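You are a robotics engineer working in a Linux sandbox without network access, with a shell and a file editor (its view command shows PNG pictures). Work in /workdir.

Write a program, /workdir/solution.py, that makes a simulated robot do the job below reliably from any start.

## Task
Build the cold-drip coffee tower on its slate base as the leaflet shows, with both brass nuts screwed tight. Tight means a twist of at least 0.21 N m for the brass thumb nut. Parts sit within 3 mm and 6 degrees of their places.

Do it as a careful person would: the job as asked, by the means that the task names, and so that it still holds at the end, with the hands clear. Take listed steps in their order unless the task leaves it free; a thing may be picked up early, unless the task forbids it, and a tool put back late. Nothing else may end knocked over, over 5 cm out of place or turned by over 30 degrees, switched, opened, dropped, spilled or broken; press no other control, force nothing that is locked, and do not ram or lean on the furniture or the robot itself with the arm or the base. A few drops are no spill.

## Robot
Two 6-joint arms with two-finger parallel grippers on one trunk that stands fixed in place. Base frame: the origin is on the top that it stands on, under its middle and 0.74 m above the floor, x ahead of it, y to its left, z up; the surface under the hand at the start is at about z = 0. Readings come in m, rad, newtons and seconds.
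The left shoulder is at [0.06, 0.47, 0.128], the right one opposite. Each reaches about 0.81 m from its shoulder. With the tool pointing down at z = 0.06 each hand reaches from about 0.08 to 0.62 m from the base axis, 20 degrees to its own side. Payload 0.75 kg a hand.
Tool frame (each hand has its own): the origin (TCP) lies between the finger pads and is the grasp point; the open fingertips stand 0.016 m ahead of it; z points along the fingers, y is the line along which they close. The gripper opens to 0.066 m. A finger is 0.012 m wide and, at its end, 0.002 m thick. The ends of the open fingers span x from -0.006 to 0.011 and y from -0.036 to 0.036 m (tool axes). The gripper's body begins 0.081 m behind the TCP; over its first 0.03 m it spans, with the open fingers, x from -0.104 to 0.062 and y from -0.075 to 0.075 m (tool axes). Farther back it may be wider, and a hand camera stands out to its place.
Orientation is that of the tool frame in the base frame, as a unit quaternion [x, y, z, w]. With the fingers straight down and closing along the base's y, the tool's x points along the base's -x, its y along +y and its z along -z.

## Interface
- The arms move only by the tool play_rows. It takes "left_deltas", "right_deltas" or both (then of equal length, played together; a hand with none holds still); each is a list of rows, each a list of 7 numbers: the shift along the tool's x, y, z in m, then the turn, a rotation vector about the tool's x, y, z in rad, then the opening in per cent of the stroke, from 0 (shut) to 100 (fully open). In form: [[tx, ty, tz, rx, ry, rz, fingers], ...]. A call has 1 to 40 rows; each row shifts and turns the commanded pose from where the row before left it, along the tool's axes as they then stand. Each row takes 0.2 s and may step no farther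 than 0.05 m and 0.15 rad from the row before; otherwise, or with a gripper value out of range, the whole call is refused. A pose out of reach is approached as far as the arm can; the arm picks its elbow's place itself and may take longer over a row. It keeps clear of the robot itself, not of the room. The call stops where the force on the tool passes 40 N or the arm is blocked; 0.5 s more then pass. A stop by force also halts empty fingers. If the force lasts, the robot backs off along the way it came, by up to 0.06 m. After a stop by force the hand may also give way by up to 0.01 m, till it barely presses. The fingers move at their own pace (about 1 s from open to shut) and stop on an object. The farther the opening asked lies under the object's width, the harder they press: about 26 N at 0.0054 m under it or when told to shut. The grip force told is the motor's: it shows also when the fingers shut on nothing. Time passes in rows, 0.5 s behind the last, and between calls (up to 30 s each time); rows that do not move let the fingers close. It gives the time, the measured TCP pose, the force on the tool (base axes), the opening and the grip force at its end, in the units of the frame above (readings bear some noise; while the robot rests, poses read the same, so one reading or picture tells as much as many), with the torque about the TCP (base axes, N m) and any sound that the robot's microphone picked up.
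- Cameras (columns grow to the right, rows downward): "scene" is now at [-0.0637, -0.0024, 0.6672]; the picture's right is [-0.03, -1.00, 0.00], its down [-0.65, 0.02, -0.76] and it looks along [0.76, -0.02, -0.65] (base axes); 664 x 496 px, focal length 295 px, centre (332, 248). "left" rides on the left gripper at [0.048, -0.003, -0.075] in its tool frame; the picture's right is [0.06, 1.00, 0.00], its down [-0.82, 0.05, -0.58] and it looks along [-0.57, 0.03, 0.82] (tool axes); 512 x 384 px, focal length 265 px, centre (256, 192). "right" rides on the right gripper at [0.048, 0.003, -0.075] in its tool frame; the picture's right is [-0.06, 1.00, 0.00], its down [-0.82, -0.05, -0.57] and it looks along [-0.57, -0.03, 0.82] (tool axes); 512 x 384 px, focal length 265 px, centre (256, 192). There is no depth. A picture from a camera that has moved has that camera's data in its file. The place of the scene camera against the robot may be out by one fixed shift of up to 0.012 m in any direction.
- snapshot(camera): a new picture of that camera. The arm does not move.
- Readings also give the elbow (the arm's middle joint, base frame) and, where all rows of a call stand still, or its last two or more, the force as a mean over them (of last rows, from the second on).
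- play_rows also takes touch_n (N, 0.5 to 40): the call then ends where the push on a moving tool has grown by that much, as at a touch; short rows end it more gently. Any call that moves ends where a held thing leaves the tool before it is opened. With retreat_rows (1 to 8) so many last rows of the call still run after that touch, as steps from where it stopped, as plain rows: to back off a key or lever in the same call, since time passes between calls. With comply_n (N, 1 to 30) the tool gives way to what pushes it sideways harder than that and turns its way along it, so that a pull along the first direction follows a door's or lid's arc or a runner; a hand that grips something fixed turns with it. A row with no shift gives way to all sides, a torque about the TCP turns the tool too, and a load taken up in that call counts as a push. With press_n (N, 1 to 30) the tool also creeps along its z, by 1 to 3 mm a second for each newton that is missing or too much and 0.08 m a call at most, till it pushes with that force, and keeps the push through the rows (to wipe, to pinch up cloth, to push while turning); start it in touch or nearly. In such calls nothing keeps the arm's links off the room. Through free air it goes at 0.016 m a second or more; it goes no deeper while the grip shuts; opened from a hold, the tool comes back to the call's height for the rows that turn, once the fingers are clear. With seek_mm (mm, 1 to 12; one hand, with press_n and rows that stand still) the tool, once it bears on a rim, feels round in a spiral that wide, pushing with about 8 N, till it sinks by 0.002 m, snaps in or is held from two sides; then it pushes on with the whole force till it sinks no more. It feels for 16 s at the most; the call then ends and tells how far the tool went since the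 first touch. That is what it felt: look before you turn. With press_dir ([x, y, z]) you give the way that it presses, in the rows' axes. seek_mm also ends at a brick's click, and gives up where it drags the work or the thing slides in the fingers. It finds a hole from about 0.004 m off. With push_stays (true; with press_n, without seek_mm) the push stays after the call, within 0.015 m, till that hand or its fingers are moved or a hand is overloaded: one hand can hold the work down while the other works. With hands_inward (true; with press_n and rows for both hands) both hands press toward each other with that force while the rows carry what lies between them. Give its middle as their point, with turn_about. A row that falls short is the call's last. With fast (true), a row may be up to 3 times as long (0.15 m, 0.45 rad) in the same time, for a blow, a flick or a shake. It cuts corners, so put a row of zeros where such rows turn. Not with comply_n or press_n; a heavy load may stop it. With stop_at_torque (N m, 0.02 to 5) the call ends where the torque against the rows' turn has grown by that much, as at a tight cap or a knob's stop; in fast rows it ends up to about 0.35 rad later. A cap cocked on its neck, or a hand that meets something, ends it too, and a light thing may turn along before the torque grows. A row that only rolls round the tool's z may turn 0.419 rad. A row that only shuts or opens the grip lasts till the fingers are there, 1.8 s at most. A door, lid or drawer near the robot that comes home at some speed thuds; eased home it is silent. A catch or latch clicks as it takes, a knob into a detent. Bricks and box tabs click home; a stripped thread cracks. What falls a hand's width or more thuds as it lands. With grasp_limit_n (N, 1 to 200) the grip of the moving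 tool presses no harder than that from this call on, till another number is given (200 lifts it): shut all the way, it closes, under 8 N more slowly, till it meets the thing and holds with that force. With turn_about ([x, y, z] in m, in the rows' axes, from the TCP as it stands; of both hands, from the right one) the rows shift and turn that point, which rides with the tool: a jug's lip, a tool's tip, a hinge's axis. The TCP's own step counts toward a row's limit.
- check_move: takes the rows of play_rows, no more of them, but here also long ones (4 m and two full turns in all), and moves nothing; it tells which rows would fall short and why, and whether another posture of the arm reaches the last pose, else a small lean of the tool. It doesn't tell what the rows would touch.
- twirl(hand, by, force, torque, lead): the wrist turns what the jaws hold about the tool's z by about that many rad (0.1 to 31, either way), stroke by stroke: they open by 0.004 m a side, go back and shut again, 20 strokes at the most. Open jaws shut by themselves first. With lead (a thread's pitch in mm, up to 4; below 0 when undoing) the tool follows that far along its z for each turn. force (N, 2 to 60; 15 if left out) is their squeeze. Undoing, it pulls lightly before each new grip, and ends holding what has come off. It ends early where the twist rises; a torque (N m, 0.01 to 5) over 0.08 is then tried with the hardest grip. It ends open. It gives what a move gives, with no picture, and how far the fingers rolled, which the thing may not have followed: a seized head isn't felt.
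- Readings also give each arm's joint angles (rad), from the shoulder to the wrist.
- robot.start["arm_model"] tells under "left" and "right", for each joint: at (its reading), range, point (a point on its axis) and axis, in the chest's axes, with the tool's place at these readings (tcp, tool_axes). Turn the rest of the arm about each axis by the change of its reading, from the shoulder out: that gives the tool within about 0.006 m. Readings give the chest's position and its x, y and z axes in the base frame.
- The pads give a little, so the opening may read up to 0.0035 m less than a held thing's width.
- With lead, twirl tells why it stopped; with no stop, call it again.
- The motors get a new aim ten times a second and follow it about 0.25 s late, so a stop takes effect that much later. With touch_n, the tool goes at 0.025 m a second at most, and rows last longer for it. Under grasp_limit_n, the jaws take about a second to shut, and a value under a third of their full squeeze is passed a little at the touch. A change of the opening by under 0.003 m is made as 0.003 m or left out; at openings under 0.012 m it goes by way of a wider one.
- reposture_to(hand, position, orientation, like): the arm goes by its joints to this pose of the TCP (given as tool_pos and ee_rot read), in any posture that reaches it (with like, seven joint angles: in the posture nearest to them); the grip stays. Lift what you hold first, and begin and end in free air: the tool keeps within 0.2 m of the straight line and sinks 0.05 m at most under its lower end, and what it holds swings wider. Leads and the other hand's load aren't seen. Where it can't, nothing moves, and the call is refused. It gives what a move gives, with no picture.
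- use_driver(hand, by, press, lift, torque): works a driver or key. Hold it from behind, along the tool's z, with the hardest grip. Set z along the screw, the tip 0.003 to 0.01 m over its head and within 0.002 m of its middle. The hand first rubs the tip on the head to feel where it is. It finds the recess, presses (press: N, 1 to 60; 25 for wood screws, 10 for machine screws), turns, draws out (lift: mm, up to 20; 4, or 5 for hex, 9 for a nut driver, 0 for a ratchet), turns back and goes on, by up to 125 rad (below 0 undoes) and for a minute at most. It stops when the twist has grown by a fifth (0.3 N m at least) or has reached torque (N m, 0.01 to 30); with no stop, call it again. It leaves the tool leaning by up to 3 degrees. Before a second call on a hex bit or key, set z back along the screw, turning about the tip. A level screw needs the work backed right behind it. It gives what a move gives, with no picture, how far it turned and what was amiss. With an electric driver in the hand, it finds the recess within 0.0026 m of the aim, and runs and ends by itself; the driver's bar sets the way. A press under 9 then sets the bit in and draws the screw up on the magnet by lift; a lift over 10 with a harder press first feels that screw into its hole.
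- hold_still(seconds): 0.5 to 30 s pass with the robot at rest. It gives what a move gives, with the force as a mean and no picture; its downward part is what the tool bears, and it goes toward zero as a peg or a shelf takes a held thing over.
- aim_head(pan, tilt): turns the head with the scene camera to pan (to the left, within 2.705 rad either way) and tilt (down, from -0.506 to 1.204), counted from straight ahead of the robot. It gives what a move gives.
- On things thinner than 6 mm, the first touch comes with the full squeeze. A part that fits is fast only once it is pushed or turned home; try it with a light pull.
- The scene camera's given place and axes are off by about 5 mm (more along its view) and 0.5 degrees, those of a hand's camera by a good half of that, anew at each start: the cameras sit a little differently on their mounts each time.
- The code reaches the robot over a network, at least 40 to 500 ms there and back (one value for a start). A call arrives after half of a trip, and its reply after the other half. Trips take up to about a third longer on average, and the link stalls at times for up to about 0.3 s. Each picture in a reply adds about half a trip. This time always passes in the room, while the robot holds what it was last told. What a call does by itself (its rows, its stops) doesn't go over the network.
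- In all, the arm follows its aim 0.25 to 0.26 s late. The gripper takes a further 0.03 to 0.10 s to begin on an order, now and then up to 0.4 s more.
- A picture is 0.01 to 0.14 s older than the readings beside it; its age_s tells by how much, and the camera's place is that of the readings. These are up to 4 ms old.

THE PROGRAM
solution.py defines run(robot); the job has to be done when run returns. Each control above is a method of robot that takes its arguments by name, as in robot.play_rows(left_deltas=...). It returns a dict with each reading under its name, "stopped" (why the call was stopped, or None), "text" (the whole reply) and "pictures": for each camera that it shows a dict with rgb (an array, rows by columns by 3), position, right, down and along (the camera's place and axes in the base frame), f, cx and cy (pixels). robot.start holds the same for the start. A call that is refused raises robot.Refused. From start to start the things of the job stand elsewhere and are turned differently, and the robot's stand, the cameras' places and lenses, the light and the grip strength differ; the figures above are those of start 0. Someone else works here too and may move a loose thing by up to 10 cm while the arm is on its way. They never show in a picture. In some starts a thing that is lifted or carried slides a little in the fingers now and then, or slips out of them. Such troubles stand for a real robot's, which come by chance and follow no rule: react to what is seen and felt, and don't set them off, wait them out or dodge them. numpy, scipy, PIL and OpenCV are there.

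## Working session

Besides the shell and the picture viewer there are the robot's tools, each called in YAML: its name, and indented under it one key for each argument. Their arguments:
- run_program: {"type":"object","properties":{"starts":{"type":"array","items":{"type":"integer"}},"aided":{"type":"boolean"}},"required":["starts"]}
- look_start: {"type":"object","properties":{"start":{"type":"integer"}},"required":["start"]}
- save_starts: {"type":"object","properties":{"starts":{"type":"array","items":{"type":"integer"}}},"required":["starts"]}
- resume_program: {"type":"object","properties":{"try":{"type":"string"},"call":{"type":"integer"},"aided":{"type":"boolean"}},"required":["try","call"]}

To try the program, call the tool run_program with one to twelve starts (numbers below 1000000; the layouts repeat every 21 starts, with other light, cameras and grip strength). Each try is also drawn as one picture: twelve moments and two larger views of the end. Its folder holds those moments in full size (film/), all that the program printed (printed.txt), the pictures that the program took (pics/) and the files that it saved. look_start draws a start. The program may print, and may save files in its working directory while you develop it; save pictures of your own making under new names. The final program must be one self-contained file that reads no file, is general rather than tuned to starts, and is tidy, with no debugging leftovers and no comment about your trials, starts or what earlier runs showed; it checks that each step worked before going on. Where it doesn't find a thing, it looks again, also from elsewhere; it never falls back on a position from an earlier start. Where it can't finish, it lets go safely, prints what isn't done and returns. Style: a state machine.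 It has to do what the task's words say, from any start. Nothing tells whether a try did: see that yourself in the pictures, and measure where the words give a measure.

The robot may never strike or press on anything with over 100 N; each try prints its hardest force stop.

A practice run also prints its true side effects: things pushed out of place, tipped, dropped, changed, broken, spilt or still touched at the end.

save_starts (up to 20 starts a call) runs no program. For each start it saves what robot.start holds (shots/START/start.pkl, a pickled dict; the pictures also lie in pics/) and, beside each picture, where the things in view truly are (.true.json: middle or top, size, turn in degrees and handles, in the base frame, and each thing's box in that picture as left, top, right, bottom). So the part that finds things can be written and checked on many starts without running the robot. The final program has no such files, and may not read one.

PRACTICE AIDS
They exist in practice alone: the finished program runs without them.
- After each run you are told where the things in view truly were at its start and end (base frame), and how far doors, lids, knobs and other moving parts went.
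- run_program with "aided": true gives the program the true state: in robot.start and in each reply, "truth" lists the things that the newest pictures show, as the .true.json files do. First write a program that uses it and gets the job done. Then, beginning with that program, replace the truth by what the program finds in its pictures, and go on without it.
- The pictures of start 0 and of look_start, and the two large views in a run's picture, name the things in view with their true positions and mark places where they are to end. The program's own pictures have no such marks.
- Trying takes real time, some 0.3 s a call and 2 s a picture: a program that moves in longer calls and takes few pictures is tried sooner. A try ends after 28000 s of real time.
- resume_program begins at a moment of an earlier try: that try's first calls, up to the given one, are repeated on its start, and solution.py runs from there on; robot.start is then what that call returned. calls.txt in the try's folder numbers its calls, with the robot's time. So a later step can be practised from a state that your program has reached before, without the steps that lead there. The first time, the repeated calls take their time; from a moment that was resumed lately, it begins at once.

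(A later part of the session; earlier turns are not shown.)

```bash
cd /workdir && cat src/47_siting.py src/50_bench.py
```

```text
# ---------------------------------------------------------------- where to build: both arms must reach the tower's top

AT_SITE = 10 * MM
SOCKET, PIVOT = np.array([(POST_X, 0, 0), (125, 0, 0)]) * MM


def apart(pose, site):
    """How far a socket of the base lies from its place at a site."""
    return min(max(norm(carry(pose, end * SOCKET) - carry(site, flip * end * SOCKET)) for end in (1, -1)) for flip in (1, -1))


def towed(pose, end, goal):
    """The base's poses while it is drawn by the socket at one end, in an arc, till that end lies as at the goal.

    The base follows like a trailer with its axle at the other end's pivot.
    """
    hitch, target = carry(pose, end * SOCKET), carry(goal, end * SOCKET)
    for _ in range(3):
        axle, course = carry(pose, -end * PIVOT), []
        first = heading(hitch - axle), norm(hitch - axle)
        last = first[0] + wrap(heading(target - axle) - first[0]), norm(target - axle)
        arc = np.linspace(first, last, int(norm(target - hitch) / (4 * MM)) + 2)
        for point in [axle + compass(angle) * radius for angle, radius in arc]:
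            course.append(frame(point, rot_z(heading(end * (point - axle)))) @ frame(-end * SOCKET))
            axle = carry(course[-1], -end * PIVOT)
        target = target + 0.8 * (carry(goal, end * PIVOT) - carry(course[-1], end * PIVOT))
    return course


class Siting:
    """Weighs sites for the base, and finds how to walk it there end by end."""
    ROUNDS = (((0, 1, 4, 8), 14), ((9, 10), 8), ((2, 3), 8))  # the steps to weigh, and how many sites to keep then

    def __init__(self, arms, others):
        self.arms, self.others = arms, others
        points = np.vstack([carry(thing.pose, thing.solid.skin(8 * MM)) for thing in others])
        self.kerbs = points[(points[:, 2] < 30 * MM) & (np.abs(points[:, 1]) < 0.35)]
        self.planners, left = [], list(others)
        for step in STEPS:
            part = next((thing for thing in left if thing.kind is step.kind), None)
            left = [thing for thing in left if thing is not part]
            self.planners.append(part and Planner(arms, part, left))
        self.sites = []
        for x, yaw in product((0.41, 0.43, 0.45, 0.47, 0.5), (12, 20, 30, 60, 68, 76, 85)):
            row = [frame((x, y, 0), rot_z(yaw * DEG)) for y in np.arange(-0.15, 0.16, 0.015)]
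            site = max(row, key=lambda site: min(self.gap(site), 25 * MM) - 0.15 * abs(site[1, 3]))
            self.sites += [(0.0, site)] * int(self.gap(site) > 8 * MM)
        for numbers, kept in self.ROUNDS:
            self.sites = best([(worth + self.worth(site, numbers), site) for worth, site in self.sites], kept)

    def gap(self, site):
        return BASE.distance(carry(inverse(site), self.kerbs)).min()

    def worth(self, site, numbers):
        """The less, the harder these steps would be at a site."""
        tower, cost = [Thing(KINDS["base"], site)] + [Thing(step.kind, site @ step.local) for step in STEPS], 0.0
        for number in numbers:
            planner, part, built = self.planners[number], tower[number + 1], tower[:number + 1]
            if part.kind.name == "nut":
                cost += 5 / (0.15 + best_stroke(self.arms, part.pose[:3, 3] - UP * NUT_TRAVEL / 2, self.others + built)[0])
            elif planner:
                way = planner.transfer(planner.part, Place(part.kind, part.pose, part.kind.sink, built), 12)
                cost += way.cost if way.taking else 20
        return -cost

    def legs(self, pose, goal, end, more):
        """The cost of the whole walk and the socket's course, for each leg that it may begin with."""
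        for share in (1, 0.7, 0.4)[:1 + more]:
            stages = towed(pose, end, nudged(pose, step_between(pose, goal) * share))
            course = [carry(stage, end * SOCKET) + UP * BASE_TOP * MM for stage in stages]
            if len(course) > 5 and cdist(course, list(SHOULDERS.values())).max(0).min() < 0.72:
                cost = 1 + len(course) / 20 + 8 * np.exp(-min(map(self.gap, stages[:0:-3])) / (8 * MM))
                rests = self.legs(stages[-1], goal, -end, more - 1) if more and apart(stages[-1], goal) > AT_SITE else []
                yield cost + min([1.5 * (apart(stages[-1], goal) / AT_SITE) ** 2] + [rest for rest, _ in rests]), course

    def hitches(self, course):
        """Visits that put the shut fingertips over the start of a course and can follow it."""
        for room, aside in product([Room(arm, self.others, 0) for arm in self.arms], (0, -25, 25)):
            axes = tool_axes(heading(course[len(course) // 2] - SHOULDERS[room.arm.side]) + aside * DEG, 40 * DEG)
            poses = [frame(point + UP * 4 * MM, axes) @ frame(-TIP) for point in course]
            stages = [(pose, lambda room=room: room) for pose in (poses[0], backed(poses[0]), *poses[::-4])]
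            yield Visit(room.arm, Hold(None, 0, slack=0), poses[0], stages)

    def next_leg(self, pose, margin):
        """A visit and a course toward a site that is worth that much more than this pose, or None."""
        least = sum(self.worth(pose, numbers) for numbers, _ in self.ROUNDS) + margin
        walks = [(worth - 0.4 * cost, course) for worth, site in self.sites if worth > least
                 for turned_by, end in product(KINDS["base"].turns, (1, -1))
                 for cost, course in self.legs(pose, site @ turned_by, end, 2) if cost < 22 and worth - 0.4 * cost > least]
        options = ((cheapest(self.hitches(course), 4), course) for _, course in best(walks, len(walks)))
        return next((option for option in options if option[0]), None)


# ---------------------------------------------------------------- the bench: what stands where, and looking

def polar(side, bearing, radius, height, lean, roll):
    """A tool pose given from a shoulder, angles in degrees."""
    point = SHOULDERS[side] * (1, 1, 0) + compass(bearing * DEG) * radius + UP * height
    return frame(point, tool_axes(bearing * DEG, lean * DEG, roll * DEG))


PARKED = {"left": (40, 0.3, 0.32, 0, 0), "right": (-40, 0.3, 0.32, 0, 0)}
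SURVEY = {"left": [(-25, 0.5, 0.29, 40, 160), (-40, 0.56, 0.29, 55, 160), (-10, 0.26, 0.29, 55, 160),
                   (10, 0.34, 0.29, 10, 90), (10, 0.26, 0.29, 10, 90), (-10, 0.26, 0.29, -10, 0)],
          "right": [(25, 0.46, 0.29, 40, -160), (0, 0.42, 0.29, 10, -90), (-10, 0.26, 0.29, 10, -90),
                    (30, 0.34, 0.31, 0, 0)]}
REGIONS = [(0.5, 0.25), (0.55, 0), (0.5, -0.3), (0.4, 0.45), (0.25, 0.3), (0.35, 0), (0.25, -0.35)]


class Bench:
    """The robot and the things: those whose places are known, those built into the tower and those lost from sight."""

    def __init__(self, robot):
        self.robot, self.scene = robot, Scene()
        self.arms = [Arm(robot, side, self.scene) for side in SHOULDERS]
        self.things, self.built, self.lost = [], [], []
        self.losses = Counter()
        self.head = self.base = None

    def add(self, thing, doubt):
        self.things.append(self.scene.add(thing, doubt))

    def lose(self, thing):
        self.scene.put(thing, None, thing.pose, spread(0, 0))
        self.things.remove(thing)
        self.lost.append(thing)
        self.losses[thing.kind] += 1

    def besides(self, *some):
        return [thing for thing in self.things if thing not in some]

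    def loose(self, kind):
        return [thing for thing in self.besides(*self.built) if thing.kind is kind]

    def missing(self):
        return list((Counter(step.kind for step in STEPS) - Counter(thing.kind for thing in self.things)).elements())

    def landmarks(self):
        return [thing for thing in self.besides(*(arm.load for arm in self.arms))
                if thing in self.built or not thing.kind.round and thing.kind.name != "leaflet"]

    def other(self, arm):
        return self.arms[arm is self.arms[0]]

    def room(self, arm):
        load = arm.load and (arm.load.solid, inverse(arm.pose) @ arm.load.pose)
        return Room(arm, self.besides(arm.load) + self.other(arm).limbs(), max(arm.width, arm.opening), load)

    def park(self, arm):
        pose = polar(arm.side, *PARKED[arm.side])
        if norm(step_between(arm.pose, pose)[:3]) > 50 * MM:
            arm.follow(self.room(arm).route(arm.solve(pose)))

    def travel(self, arm, pose):
        """Parks the other arm and brings this one to a pose, its jaws open unless it has a load."""
        goal = arm.solve(pose)
        if goal is None:
            raise Setback("a pose is out of the arm's reach")
        self.park(self.other(arm))
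        arm.opening = 0 if arm.load else FULL_OPEN
        arm.follow(self.room(arm).route(goal))

    def fit(self, arm, view, bodies, **options):
        others = [body for body in (*self.things, *arm.fingers.values()) if body not in bodies]
        return {body: trace for (_, body), trace in self.scene.fit([view], bodies, others, **options).items()}

    def fit_widely(self, arm, view, bodies, guesses, **options):
        """Fits from several guesses, keeps the best fit and returns its support."""
        before, outcomes = self.scene.memory(), []
        for guess in range(guesses):
            self.scene.recall(before)
            traces = self.fit(arm, view, bodies, guess=guess, reaches=(12, 7, 4, 2), **options).values()
            outcomes.append((support(traces), self.scene.memory()))
        share, memory = best(outcomes)[0]
        self.scene.recall(memory)
        return share

    def register(self, arm, view, unsure=None):
        """Ties the hand's place to the landmarks, but for one that may have moved. If they misfit, all is doubted."""
        marks = [thing for thing in self.landmarks() if thing is not unsure]
        self.fit(arm, view, list(arm.fingers.values()))
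        before = self.scene.memory()
        traces = self.fit(arm, view, marks).values()
        if any(trace.length > 150 and trace.support < 0.45 for trace in traces):
            plain = self.scene.memory()
            self.scene.recall(before)
            arm.unsettle(3)
            for mark in set(marks) - set(self.built):
                self.scene.loosen(mark, mark.kind.doubt(3))
            if self.fit_widely(arm, view, marks, 5, slide=16) < support(traces) + 0.06:
                self.scene.recall(plain)

    def frozen(self, view):
        """A copy of the view with its camera and the arms fixed where they stand now."""
        limbs = [limb for arm in self.arms for limb in arm.limbs() if limb is not view.camera.parent]
        view = copy(view)
        view.camera = Body(None, view.camera.pose)
        view.screens = [(limb.solid, inverse(view.camera.pose) @ limb.pose) for limb in limbs]
        return view

    def audit(self, view):
        """Gives up for lost what should show plainly in a view and does not."""
        view = self.frozen(view)
        for thing in self.besides(*self.built, *(arm.load for arm in self.arms)):
            search = Search([view], self.besides(thing))
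            skin = carry(thing.pose, thing.solid.skin(6 * MM))
            upper = skin[skin[:, 2] > thing.centre[2]]
            if (thing.kind.sink or thing is self.base) and len(search.sights(view, upper)[0]) > 0.6 * len(upper):
                if search.judged(thing)[0] < 0.25 / (1 + self.losses[thing.kind] / 2):
                    self.lose(thing)
        if self.lost:
            raise Setback(f"the {self.lost[0].kind.name} is not where it was")

    def overview(self):
        if not self.head:
            self.robot.aim_head(pan=0.12, tilt=0.85)
        picture = self.robot.snapshot(camera="scene")["pictures"]["scene"]
        self.head = self.head or self.scene.add(Body(None, camera_pose(picture)), spread(12, 0.6))
        return View(picture, self.head)

    def survey(self):
        """Finds the big things from the head, calibrates the arms on them and returns the views."""
        self.things = [Search([self.overview()], []).sweep(KINDS["leaflet"])[1]]
        for arm in self.arms:
            self.park(arm)
            self.scene.loosen(arm.shoulder, spread((12, 12, 0), 0))
        self.things, view = [], self.overview()
        for name in GROUNDS:
            share, thing = Search([view], self.things).sweep(KINDS[name])
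            self.add(thing, spread((6, 6, 0), (0, 0, 1.5)) * (name != "base"))
        leaflet, base = self.things[:2]
        self.scene.fit([view], self.things)
        views = [self.calibrate(arm, count, leaflet) for arm in self.arms for count in range(len(SURVEY[arm.side]))]
        view.camera, self.base = Body(None, self.head.pose), base
        return [view, *views]

    def calibrate(self, arm, count, leaflet):
        self.travel(arm, polar(arm.side, *SURVEY[arm.side][count]))
        view = arm.view()
        if count:
            arm.unsettle(2 / count ** 2)
            self.register(arm, view)
        else:
            self.fit(arm, view, list(arm.fingers.values()), slide=20, reaches=(10, 6, 4, 2))
            self.fit_widely(arm, view, self.landmarks(), 9, slide=45, rolls=range(-12, 13, 2))
        self.fit(arm, view, [leaflet])
        return self.frozen(view)

    def look_at(self, point, distance, count):
        """Views of a point from that many sides."""
        rooms = {arm: Room(arm, self.things + self.lost, FULL_OPEN) for arm in self.arms if not arm.load}
        visits = [visit for arm, room in rooms.items() for visit in viewpoints(arm, point, distance, room)]
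        around = [thing for thing in self.things if not thing.covers(point)]
        views = []

        def dullness(visit):
            eye = carry(visit.pose, visit.arm.camera.local[:3, 3])
            alike = sum(np.exp(-(angle_between(eye - point, view.camera.pose[:3, 3] - point) / 0.7) ** 2) for view in views)
            hidden = not len(unhidden(point[None] - eye, [(thing.solid, shifted(thing.pose, -eye)) for thing in around]))
            return (4 * (angle_between(eye - point, UP) - 40 * DEG) ** 2 + 4 * alike + 5 * hidden
                    + stride(visit.arm.angles, visit.path[0]))

        for _ in range(count):
            visit = cheapest(visits, extra=dullness)
            if visit:
                self.travel(visit.arm, visit.pose)
                view = visit.arm.view()
                self.register(visit.arm, view)
                views.append(self.frozen(view))
        return views

    def spot(self, views, thorough):
        """Adds the missing parts that show in these views, the doubtful and the toppled ones after a closer look."""
        for merit, thing in best(Search(views, self.things).parts(self.missing(), thorough), len(STEPS)):
            toppled = thing.kind.round and thing.pose[2, 2] < 0.95
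            if Search.FAINT < merit and (merit < Search.SURE or toppled):
                close = Search(self.look_at(thing.centre, 0.24, 2), self.things)
                merit, thing = close.examine(thing.kind, thing.centre, thing.yaw, thorough)
            if merit > Search.LIKELY:
                self.add(thing, thing.kind.doubt(2))

    def recover_base(self):
        for arm in self.arms:
            self.park(arm)
        _, found = Search([self.frozen(self.overview())], self.besides(*self.built)).sweep(self.base.kind)
        self.scene.put(self.base, None, found.pose, self.base.kind.doubt(4))
        self.lost.remove(self.base)
        self.things.append(self.base)
        self.look_at(self.base.centre, 0.35, 2)

    def recover_part(self, part):
        """Looks for a lost part where it was, and on the table round there."""
        views = self.look_at(part.centre, 0.27, 3)
        self.lost.remove(part)
        merit, found = Search(views, self.things).near(part)
        if merit > Search.LIKELY:
            self.add(found, part.kind.doubt(1.5))
        elif part.centre[2] > 0.08:
            views += self.look_at(part.centre * (1, 1, 0.1), 0.35, 3)
        self.spot(views + [self.frozen(self.overview())], False)

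    def hunt(self, kind):
        """Looks over the table, region by region, till no part of a kind is missing."""
        for x, y in REGIONS:
            if kind in self.missing():
                views = self.look_at(np.array([x, y, 0.02]), 0.35, 3) + [self.frozen(self.overview())]
                self.spot(views, False)
                self.spot(views, True)
```

```bash
cd /workdir && cat src/60_skills.py src/70_machine.py
```

```text
# ---------------------------------------------------------------- handling things

class Workshop(Bench):
    """Takes, puts, drags and screws."""

    def approach(self, thing, visit):
        """Brings the open jaws round a thing, looking twice on the way."""
        arm, local = visit.arm, inverse(thing.pose) @ visit.pose
        self.travel(arm, backed(visit.pose))
        view = arm.view()
        self.scene.loosen(thing, thing.kind.doubt(1.5))
        self.register(arm, view, thing)
        self.audit(view)
        self.fit(arm, view, [thing], slide=12, reaches=(8, 4, 2))
        arm.glide(backed(thing.pose @ local, 30 * MM))
        self.fit(arm, arm.view(), [thing])
        arm.opening = visit.hold.opening
        for back, within in ((14 * MM, 1.5 * MM), (0, 0.8 * MM)):
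            arm.glide(backed(thing.pose @ local, back), 5 * MM)
            arm.settle(backed(thing.pose @ local, back), within=within)

    @staticmethod
    def shut(arm, thing, hold):
        arm.grip(0)
        if not -5 * MM < arm.width - hold.width < 2 * MM:
            raise Setback(f"the jaws missed the {thing.kind.name}")

    def take(self, part, taking):
        arm = taking.arm
        self.approach(part, taking)
        self.shut(arm, part, taking.hold)
        held = inverse(arm.pose) @ part.pose
        held[1, 3] -= carry(held, (inverse(held) @ frame(PAD))[:3, 3] * part.kind.spine)[1]
        self.scene.put(arm.grasp, arm.tool, arm.pose @ frame(PAD), spread((1, 0.5, 1), (1.5, 2.5, 1)))
        self.scene.put(part, arm.grasp, arm.pose @ held, spread(0, 0))
        arm.load = part
        arm.glide(shifted(arm.pose, UP * LIFT), 6 * MM)
        self.check_load(arm)

    def check_load(self, arm):
        """Looks how the load lies in the jaws and where the hand is, and returns the view."""
        view, part = arm.view(), arm.load
        self.scene.loosen(arm.grasp, spread((1, 0.2, 1), (0.5, 2, 0.5)))
        before, outcomes = self.scene.memory(), []
        for handicap, slip in ((0, np.eye(4)), (0.05, self.slip(arm, view))):
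            self.scene.recall(before)
            arm.grasp.local = slip @ arm.grasp.local
            trace = self.fit(arm, view, [part], reaches=(12, 7, 4, 2))[part]
            outcomes.append((support([trace]) - handicap, self.scene.memory()))
        self.scene.recall(best(outcomes)[0][1])
        self.register(arm, view)
        return view

    def slip(self, arm, view):
        """The slide and the pivot between the pads, in the tool's frame, that lay the load best on the view's edges."""
        part, slides = arm.load, np.arange(-16, 17, 2) * MM
        poses = [arm.pose @ frame(PAD, rot_y(pivot * DEG)) @ frame(-PAD) @ inverse(arm.pose) @ part.pose
                 for pivot in range(-64, 65, 4)]
        search = Search([self.frozen(view)], self.besides(part))
        _, found = best(search.tries(part.kind, poses, lattice(slides, [0], slides) @ arm.pose[:3, :3].T))[0]
        return inverse(arm.pose) @ found.pose @ inverse(part.pose) @ arm.pose

    @staticmethod
    def hold_of(arm, slack):
        return Hold(inverse(arm.load.pose) @ arm.pose, arm.width + 1 * MM, slack=slack)

    @staticmethod
    def seating(arm, place, near):
        """The tool pose, close to a given one, that has the load at its place."""
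        held, pose = inverse(arm.pose) @ arm.load.pose, place.pose
        axes = (inverse(pose) @ near @ held)[:3, :3]
        spin = np.arctan2(axes[1, 0] - axes[0, 1], axes[0, 0] + axes[1, 1])
        if not place.kind.round:
            spin -= wrap(spin, 2 * np.pi / place.kind.folds)
        return pose @ frame(axes=rot_z(spin)) @ inverse(held)

    def put(self, place, putting):
        """Brings the load over a place, lets it down there, feeling round if it sticks, and leaves it."""
        arm, height = putting.arm, place.sink + 4 * MM
        hover = UP * (place.sink + HOVER)
        self.travel(arm, backed(shifted(putting.pose, hover)))
        self.audit(self.check_load(arm))
        if norm(step_between(putting.pose, self.seating(arm, place, putting.pose)) / spread(8, 9)) > 1:
            raise Setback(f"the {place.kind.name} has shifted in the hand")
        arm.glide(shifted(self.seating(arm, place, putting.pose), hover))
        for attempt in range(8):
            self.check_load(arm)
            aside = compass(2.4 * attempt) * 0.6 * MM * np.sqrt(max(0, attempt - 1))
            goal = shifted(self.seating(arm, place, putting.pose), aside)
            left = self.lower(arm, goal, height, place.sink)
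            self.jostle()
            if left < min(place.sink / 2, 5 * MM):
                return self.leave(arm, place, putting.hold)
            height = min(left + 5 * MM, place.sink + 4 * MM)
            arm.glide(shifted(goal, UP * height), 3 * MM)
        arm.glide(shifted(goal, hover), 4 * MM)
        raise Setback(f"the {place.kind.name} does not go down")

    @staticmethod
    def lower(arm, goal, height, sink):
        """Lets the load down from a height over a tool pose till it rests, and returns the height that is left."""
        tip = carry(inverse(arm.pose) @ arm.load.pose, UP * arm.load.solid.corners[:, 2].min())
        arm.settle(shifted(goal, UP * height), tip, 0.9 * MM)
        left = wanted = -arm.miss(goal, tip)[2]
        stalls = 0
        while stalls < 1 + (left > 1.5 * MM) and left > -3 * MM:
            wanted = min(wanted, left + 2 * MM) - (10 if 12 * MM < left < sink - 28 * MM else 5) * MM
            wanted = max(wanted, left - 10 * MM)
            arm.nudge(shifted(goal, UP * wanted), tip, free=False)
            before, left = left, -arm.miss(goal, tip)[2]
            stalls = (stalls + 1) * (before - left < 1 * MM)
            if before - left > 3 * MM:
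                arm.learn()
        return left

    def jostle(self):
        """Allows for the tower having been nudged."""
        self.scene.loosen(self.base, self.base.kind.doubt(1))
        for part in self.built:
            self.scene.loosen(part, part.kind.doubt(0.3))

    def leave(self, arm, place, hold):
        """Lets go of the load, backs off and looks how it has come to rest."""
        part, arm.load = arm.load, None
        self.scene.put(part, place.parent, place.pose, part.kind.doubt(2))
        self.release(arm, hold.opening)
        view = arm.view()
        self.register(arm, view, part)
        if self.fit(arm, view, [part])[part].support < 0.45:
            self.lose(part)
        return part

    def release(self, arm, opening):
        arm.grip(opening)
        self.withdraw(arm, -arm.pose[:3, 2])

    @staticmethod
    def withdraw(arm, direction):
        """Goes straight out of close quarters, as far as the arm reaches."""
        for distance in np.linspace(LOOK_BACK, 10 * MM, 7):
            path = arm.straight(arm.pose, shifted(arm.pose, direction * distance), 6 * MM)
            if path:
                return arm.follow(path)

    def drag(self, visit, course):
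        """Sets the shut fingertips into a socket and draws the base along by it. It is then to be found anew."""
        arm, start = visit.arm, self.base.pose
        self.approach(self.base, visit)
        course = carry(self.base.pose @ inverse(start), course)
        self.lose(self.base)
        arm.nudge(shifted(arm.pose, -UP * 8 * MM), TIP, free=False)
        for _ in range(2):
            arm.shove(UP * 0, 10)
        for _ in range(len(course) // 2 + 12):
            ahead = course - carry(arm.pose, TIP)
            distances = np.linalg.norm(ahead[:, :2], axis=1)
            if distances[-1] < 4 * MM or ahead[0, 2] > 11 * MM or abs(arm.aim[0] - arm.angles[0]) > 0.22:
                break
            way = unit(ahead[min(distances.argmin() + 3, len(course) - 1)] * (1, 1, 0))
            arm.shove(way * min(distances[-1] + 2 * MM, 15 * MM), 10)
        arm.relax()
        self.withdraw(arm, UP)

    def screw(self, nut):
        """Runs a nut down in long strokes, tightens it in short ones and returns the twist that it then bears."""
        span, visit = best_stroke(self.arms, nut.pose[:3, 3], self.besides(nut))
        if span < 20 * DEG:
            raise Setback("there is no room to turn the nut")
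        arm, offset = visit.arm, frame(-nut.centre) @ visit.pose
        lowest = nut.centre[2] - nut.pose[2, 3] + NUT_SET - NUT_TRAVEL

        def swing_to(angle, step, drop=0.0, **options):
            now = span / 2 + wrap(heading(offset[:, 1]) - heading(arm.pose[:, 1]) - span / 2)
            angles = np.linspace(now, angle, int(abs(angle - now) / step) + 2)[1:]
            return arm.trace([frame(nut.centre - UP * drop, rot_z(-a)) @ offset for a in angles], **options)

        def stroke(first, step, drop, limit):
            swing_to(first, 6 * DEG)
            arm.learn()
            if len(idle) % 4 == 0:
                self.jostle()
                self.scene.loosen(nut, nut.kind.doubt(0.4))
                self.fit(arm, arm.view(), [nut, *self.landmarks()])
            arm.settle(frame(nut.centre, rot_z(-first)) @ offset, PAD, 1 * MM)
            self.shut(arm, nut, visit.hold)
            twist = arm.twist - np.median(idle) if swing_to(span, step, drop, stop_at_torque=limit) else limit + 0.05
            arm.grip(visit.hold.opening)
            return twist

        self.approach(nut, visit)
        swing_to(span, 4 * DEG)
        idle, twists = [arm.twist], []
        for _ in range(int(1.7 * 2 * np.pi * NUT_TRAVEL / NUT_PITCH / span) + 12):
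            if twists:
                twist = stroke(span - 16 * DEG, 1 * DEG, 0, 0.33)
            else:
                twist = stroke(0, 4 * DEG, 2 * MM, 0.06)
                idle.append(np.median(idle) + twist)
                nut.local = shifted(nut.local, -UP * min(NUT_PITCH * span / (2 * np.pi), nut.centre[2] - lowest))
            twists = twists + [twist] if twist > 0.09 else []
            if sum(twist > TIGHT + 0.02 for twist in twists) == 5 or len(twists) == 14:
                self.withdraw(arm, -arm.pose[:3, 2])
                return sorted(twists)[-2]
        raise Setback("the nut turns without getting tight")

    def make_safe(self, arm):
        """After a setback: finds out whether a load is still there, and takes the hand out of close quarters."""
        part, arm.load = arm.load, None
        arm.grip(0 if part else max(arm.opening, arm.width + 10 * MM))
        if part and arm.width < EMPTY:
            self.lose(part)
        else:
            arm.load = part
        if self.room(arm).gaps(arm.angles).min() < 10 * MM:
            self.withdraw(arm, UP if arm.load else -arm.pose[:3, 2])


# ---------------------------------------------------------------- the state machine

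State = enum.Enum("State", "DECIDE SURVEY SEARCH SITE HAUL PLAN TAKE PUT SET_DOWN SCREW RECOVER FINISH END")


class Job:
    """Each state is a method that returns the next state. A setback leads to RECOVER, too many of them to the finish."""
    PATIENCE = 14

    def __init__(self, robot):
        self.robot, self.shop = robot, Workshop(robot)
        self.siting = self.leg = self.way = None
        self.sited = False
        self.tries, self.shunned, self.flaws = 0, [], []

    def run(self):
        state = State.DECIDE
        while state is not State.END and self.tries < 2 * self.PATIENCE:
            try:
                state = getattr(self, state.name.lower())()
            except (Setback, self.robot.Refused) as setback:
                print(f"{state.name}: {setback}")
                self.tries += 1
                state = State.RECOVER
        undone = [f"the {step.kind.name} is not in place" for step in STEPS[len(self.shop.built):]] + self.flaws
        print("Not done: " + "; ".join(undone) if undone else "The tower is built.")

    @property
    def seat(self):
        return Seat(self.shop.base, STEPS[len(self.shop.built)], self.shop.built)

    @property
    def carrier(self):
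        return next((arm for arm in self.shop.arms if arm.load), None)

    def planner(self, part):
        return Planner(self.shop.arms, part, self.shop.things, self.shunned)

    def accept(self, part):
        self.shop.scene.put(part, self.shop.base, part.pose, part.kind.doubt(1))
        self.shop.built.append(part)
        self.tries, self.shunned = 0, []
        print(f"The {part.kind.name} is in place.")

    def decide(self):
        if self.tries > self.PATIENCE or len(self.shop.built) == len(STEPS):
            return State.SET_DOWN if self.carrier else State.FINISH
        if not self.shop.base:
            return State.SURVEY
        if self.shop.lost:
            return State.SEARCH
        if self.carrier:
            return State.PUT
        return State.PLAN if self.sited else State.SITE

    def survey(self):
        views = self.shop.survey()
        self.shop.spot(views, False)
        self.shop.spot(views, True)
        for kind in self.shop.missing():
            self.shop.hunt(kind)
        return State.DECIDE

    def search(self):
        if self.shop.base in self.shop.lost:
            self.shop.recover_base()
            self.sited = bool(self.shop.built)
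        else:
            part, self.siting = self.shop.lost[0], None
            self.shop.recover_part(part)
            self.shop.hunt(part.kind)
        return State.DECIDE

    def site(self):
        """Weighs whether to haul the base to a better site. Its +x end is taken to be the one ahead or to the left."""
        shop, base = self.shop, self.shop.base
        base.local = frame(base.pose[:3, 3], rot_z(45 * DEG + wrap(base.yaw - 45 * DEG, np.pi)))
        self.siting = self.siting or Siting(shop.arms, shop.besides(base))
        self.leg = self.tries < self.PATIENCE / 2 and self.siting.next_leg(base.pose, 0.5 + 0.3 * self.tries)
        if self.leg:
            return State.HAUL
        self.sited, self.siting, self.tries = True, None, 0
        return State.DECIDE

    def haul(self):
        self.tries += 1
        self.shop.drag(*self.leg)
        return State.DECIDE

    def plan(self):
        """Checks whether the next part is in its seat, and if not, how to bring it there."""
        seat = self.seat
        parts, threaded = self.shop.loose(seat.kind), seat.kind.name == "nut"
        for part in parts:
            if seat.has(part, (0, NUT_TRAVEL * threaded)):
                self.way = Way(part=part, place=seat)
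                return State.SCREW if threaded else self.accept(part) or State.DECIDE
        if not parts:
            self.shop.hunt(seat.kind)
            self.tries += self.PATIENCE // 2
            return State.DECIDE
        ways = [self.planner(part).transfer(part, seat) for part in parts]
        if min(way.cost for way in ways) > 8:
            ways += [self.planner(part).relay(seat) for part in parts]
        ways = [way for way in ways if way.taking] or self.clearing_ways(parts[0])
        if not ways:
            raise Setback(f"there is no way to bring the {seat.kind.name}")
        self.way = min(ways, key=lambda way: way.cost)
        self.tries += 1
        return State.TAKE

    def clearing_ways(self, part):
        """A way to move the nearest neighbour that can be moved away from a part, if there is one."""
        shop = self.shop
        near = [thing for thing in shop.besides(part, *shop.built)
                if thing.kind.sink and norm(thing.centre - part.centre) < 0.12]
        for thing in sorted(near, key=lambda thing: clearance(thing, [part])):
            step = next(step for step in reversed(STEPS) if step.kind is thing.kind)
            way = self.planner(thing).relay(Place(thing.kind, shop.base.pose @ step.local, thing.kind.sink), 0.12)
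            if way.taking:
                return [way]
        return []

    def take(self):
        self.shunned.append(self.way.taking.pose)
        self.shop.take(self.way.part, self.way.taking)
        self.shunned.pop()
        self.way.puts = 0
        return State.PUT

    def put(self):
        arm, place = self.carrier, self.way.place
        hold = self.shop.hold_of(arm, self.way.taking.hold.slack)
        putting = cheapest(self.planner(arm.load).puttings(arm, hold, place), extra=lambda visit: visit.swinging(arm.angles))
        self.way.puts += 1
        if not putting or self.way.puts > 3:
            return State.SET_DOWN
        part = self.shop.put(place, putting)
        if isinstance(place, Seat) and part in self.shop.things and not place.has(part):
            self.shop.lose(part)
        return State.DECIDE

    def set_down(self):
        """Puts the load down on the table."""
        arm = self.carrier
        planner, hold = self.planner(arm.load), self.shop.hold_of(arm, Hold.slack)
        options = [(rest, cost, cheapest(planner.puttings(arm, hold, rest))) for cost, rest in planner.rests()]
        options = [(-cost - putting.cost, (rest, putting)) for rest, cost, putting in options if putting]
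        if not options:
            raise Setback(f"there is no room to set the {arm.load.kind.name} down")
        self.shop.put(*best(options)[0][1])
        return State.DECIDE

    def screw(self):
        nut, seat = self.way.part, self.way.place
        twist = self.shop.screw(nut)
        if not seat.has(nut, (NUT_TRAVEL, NUT_TRAVEL)):
            raise Setback("the nut is stuck short of the shelf")
        if twist < TIGHT:
            self.flaws.append(f"a nut took a twist of only {twist:.2f} N m")
        self.accept(nut)
        return State.DECIDE

    def recover(self):
        for arm in self.shop.arms:
            self.shop.make_safe(arm)
        return State.DECIDE

    def finish(self):
        for arm in self.shop.arms:
            self.shop.park(arm)
        return State.END


def run(robot):
    Job(robot).run()
```

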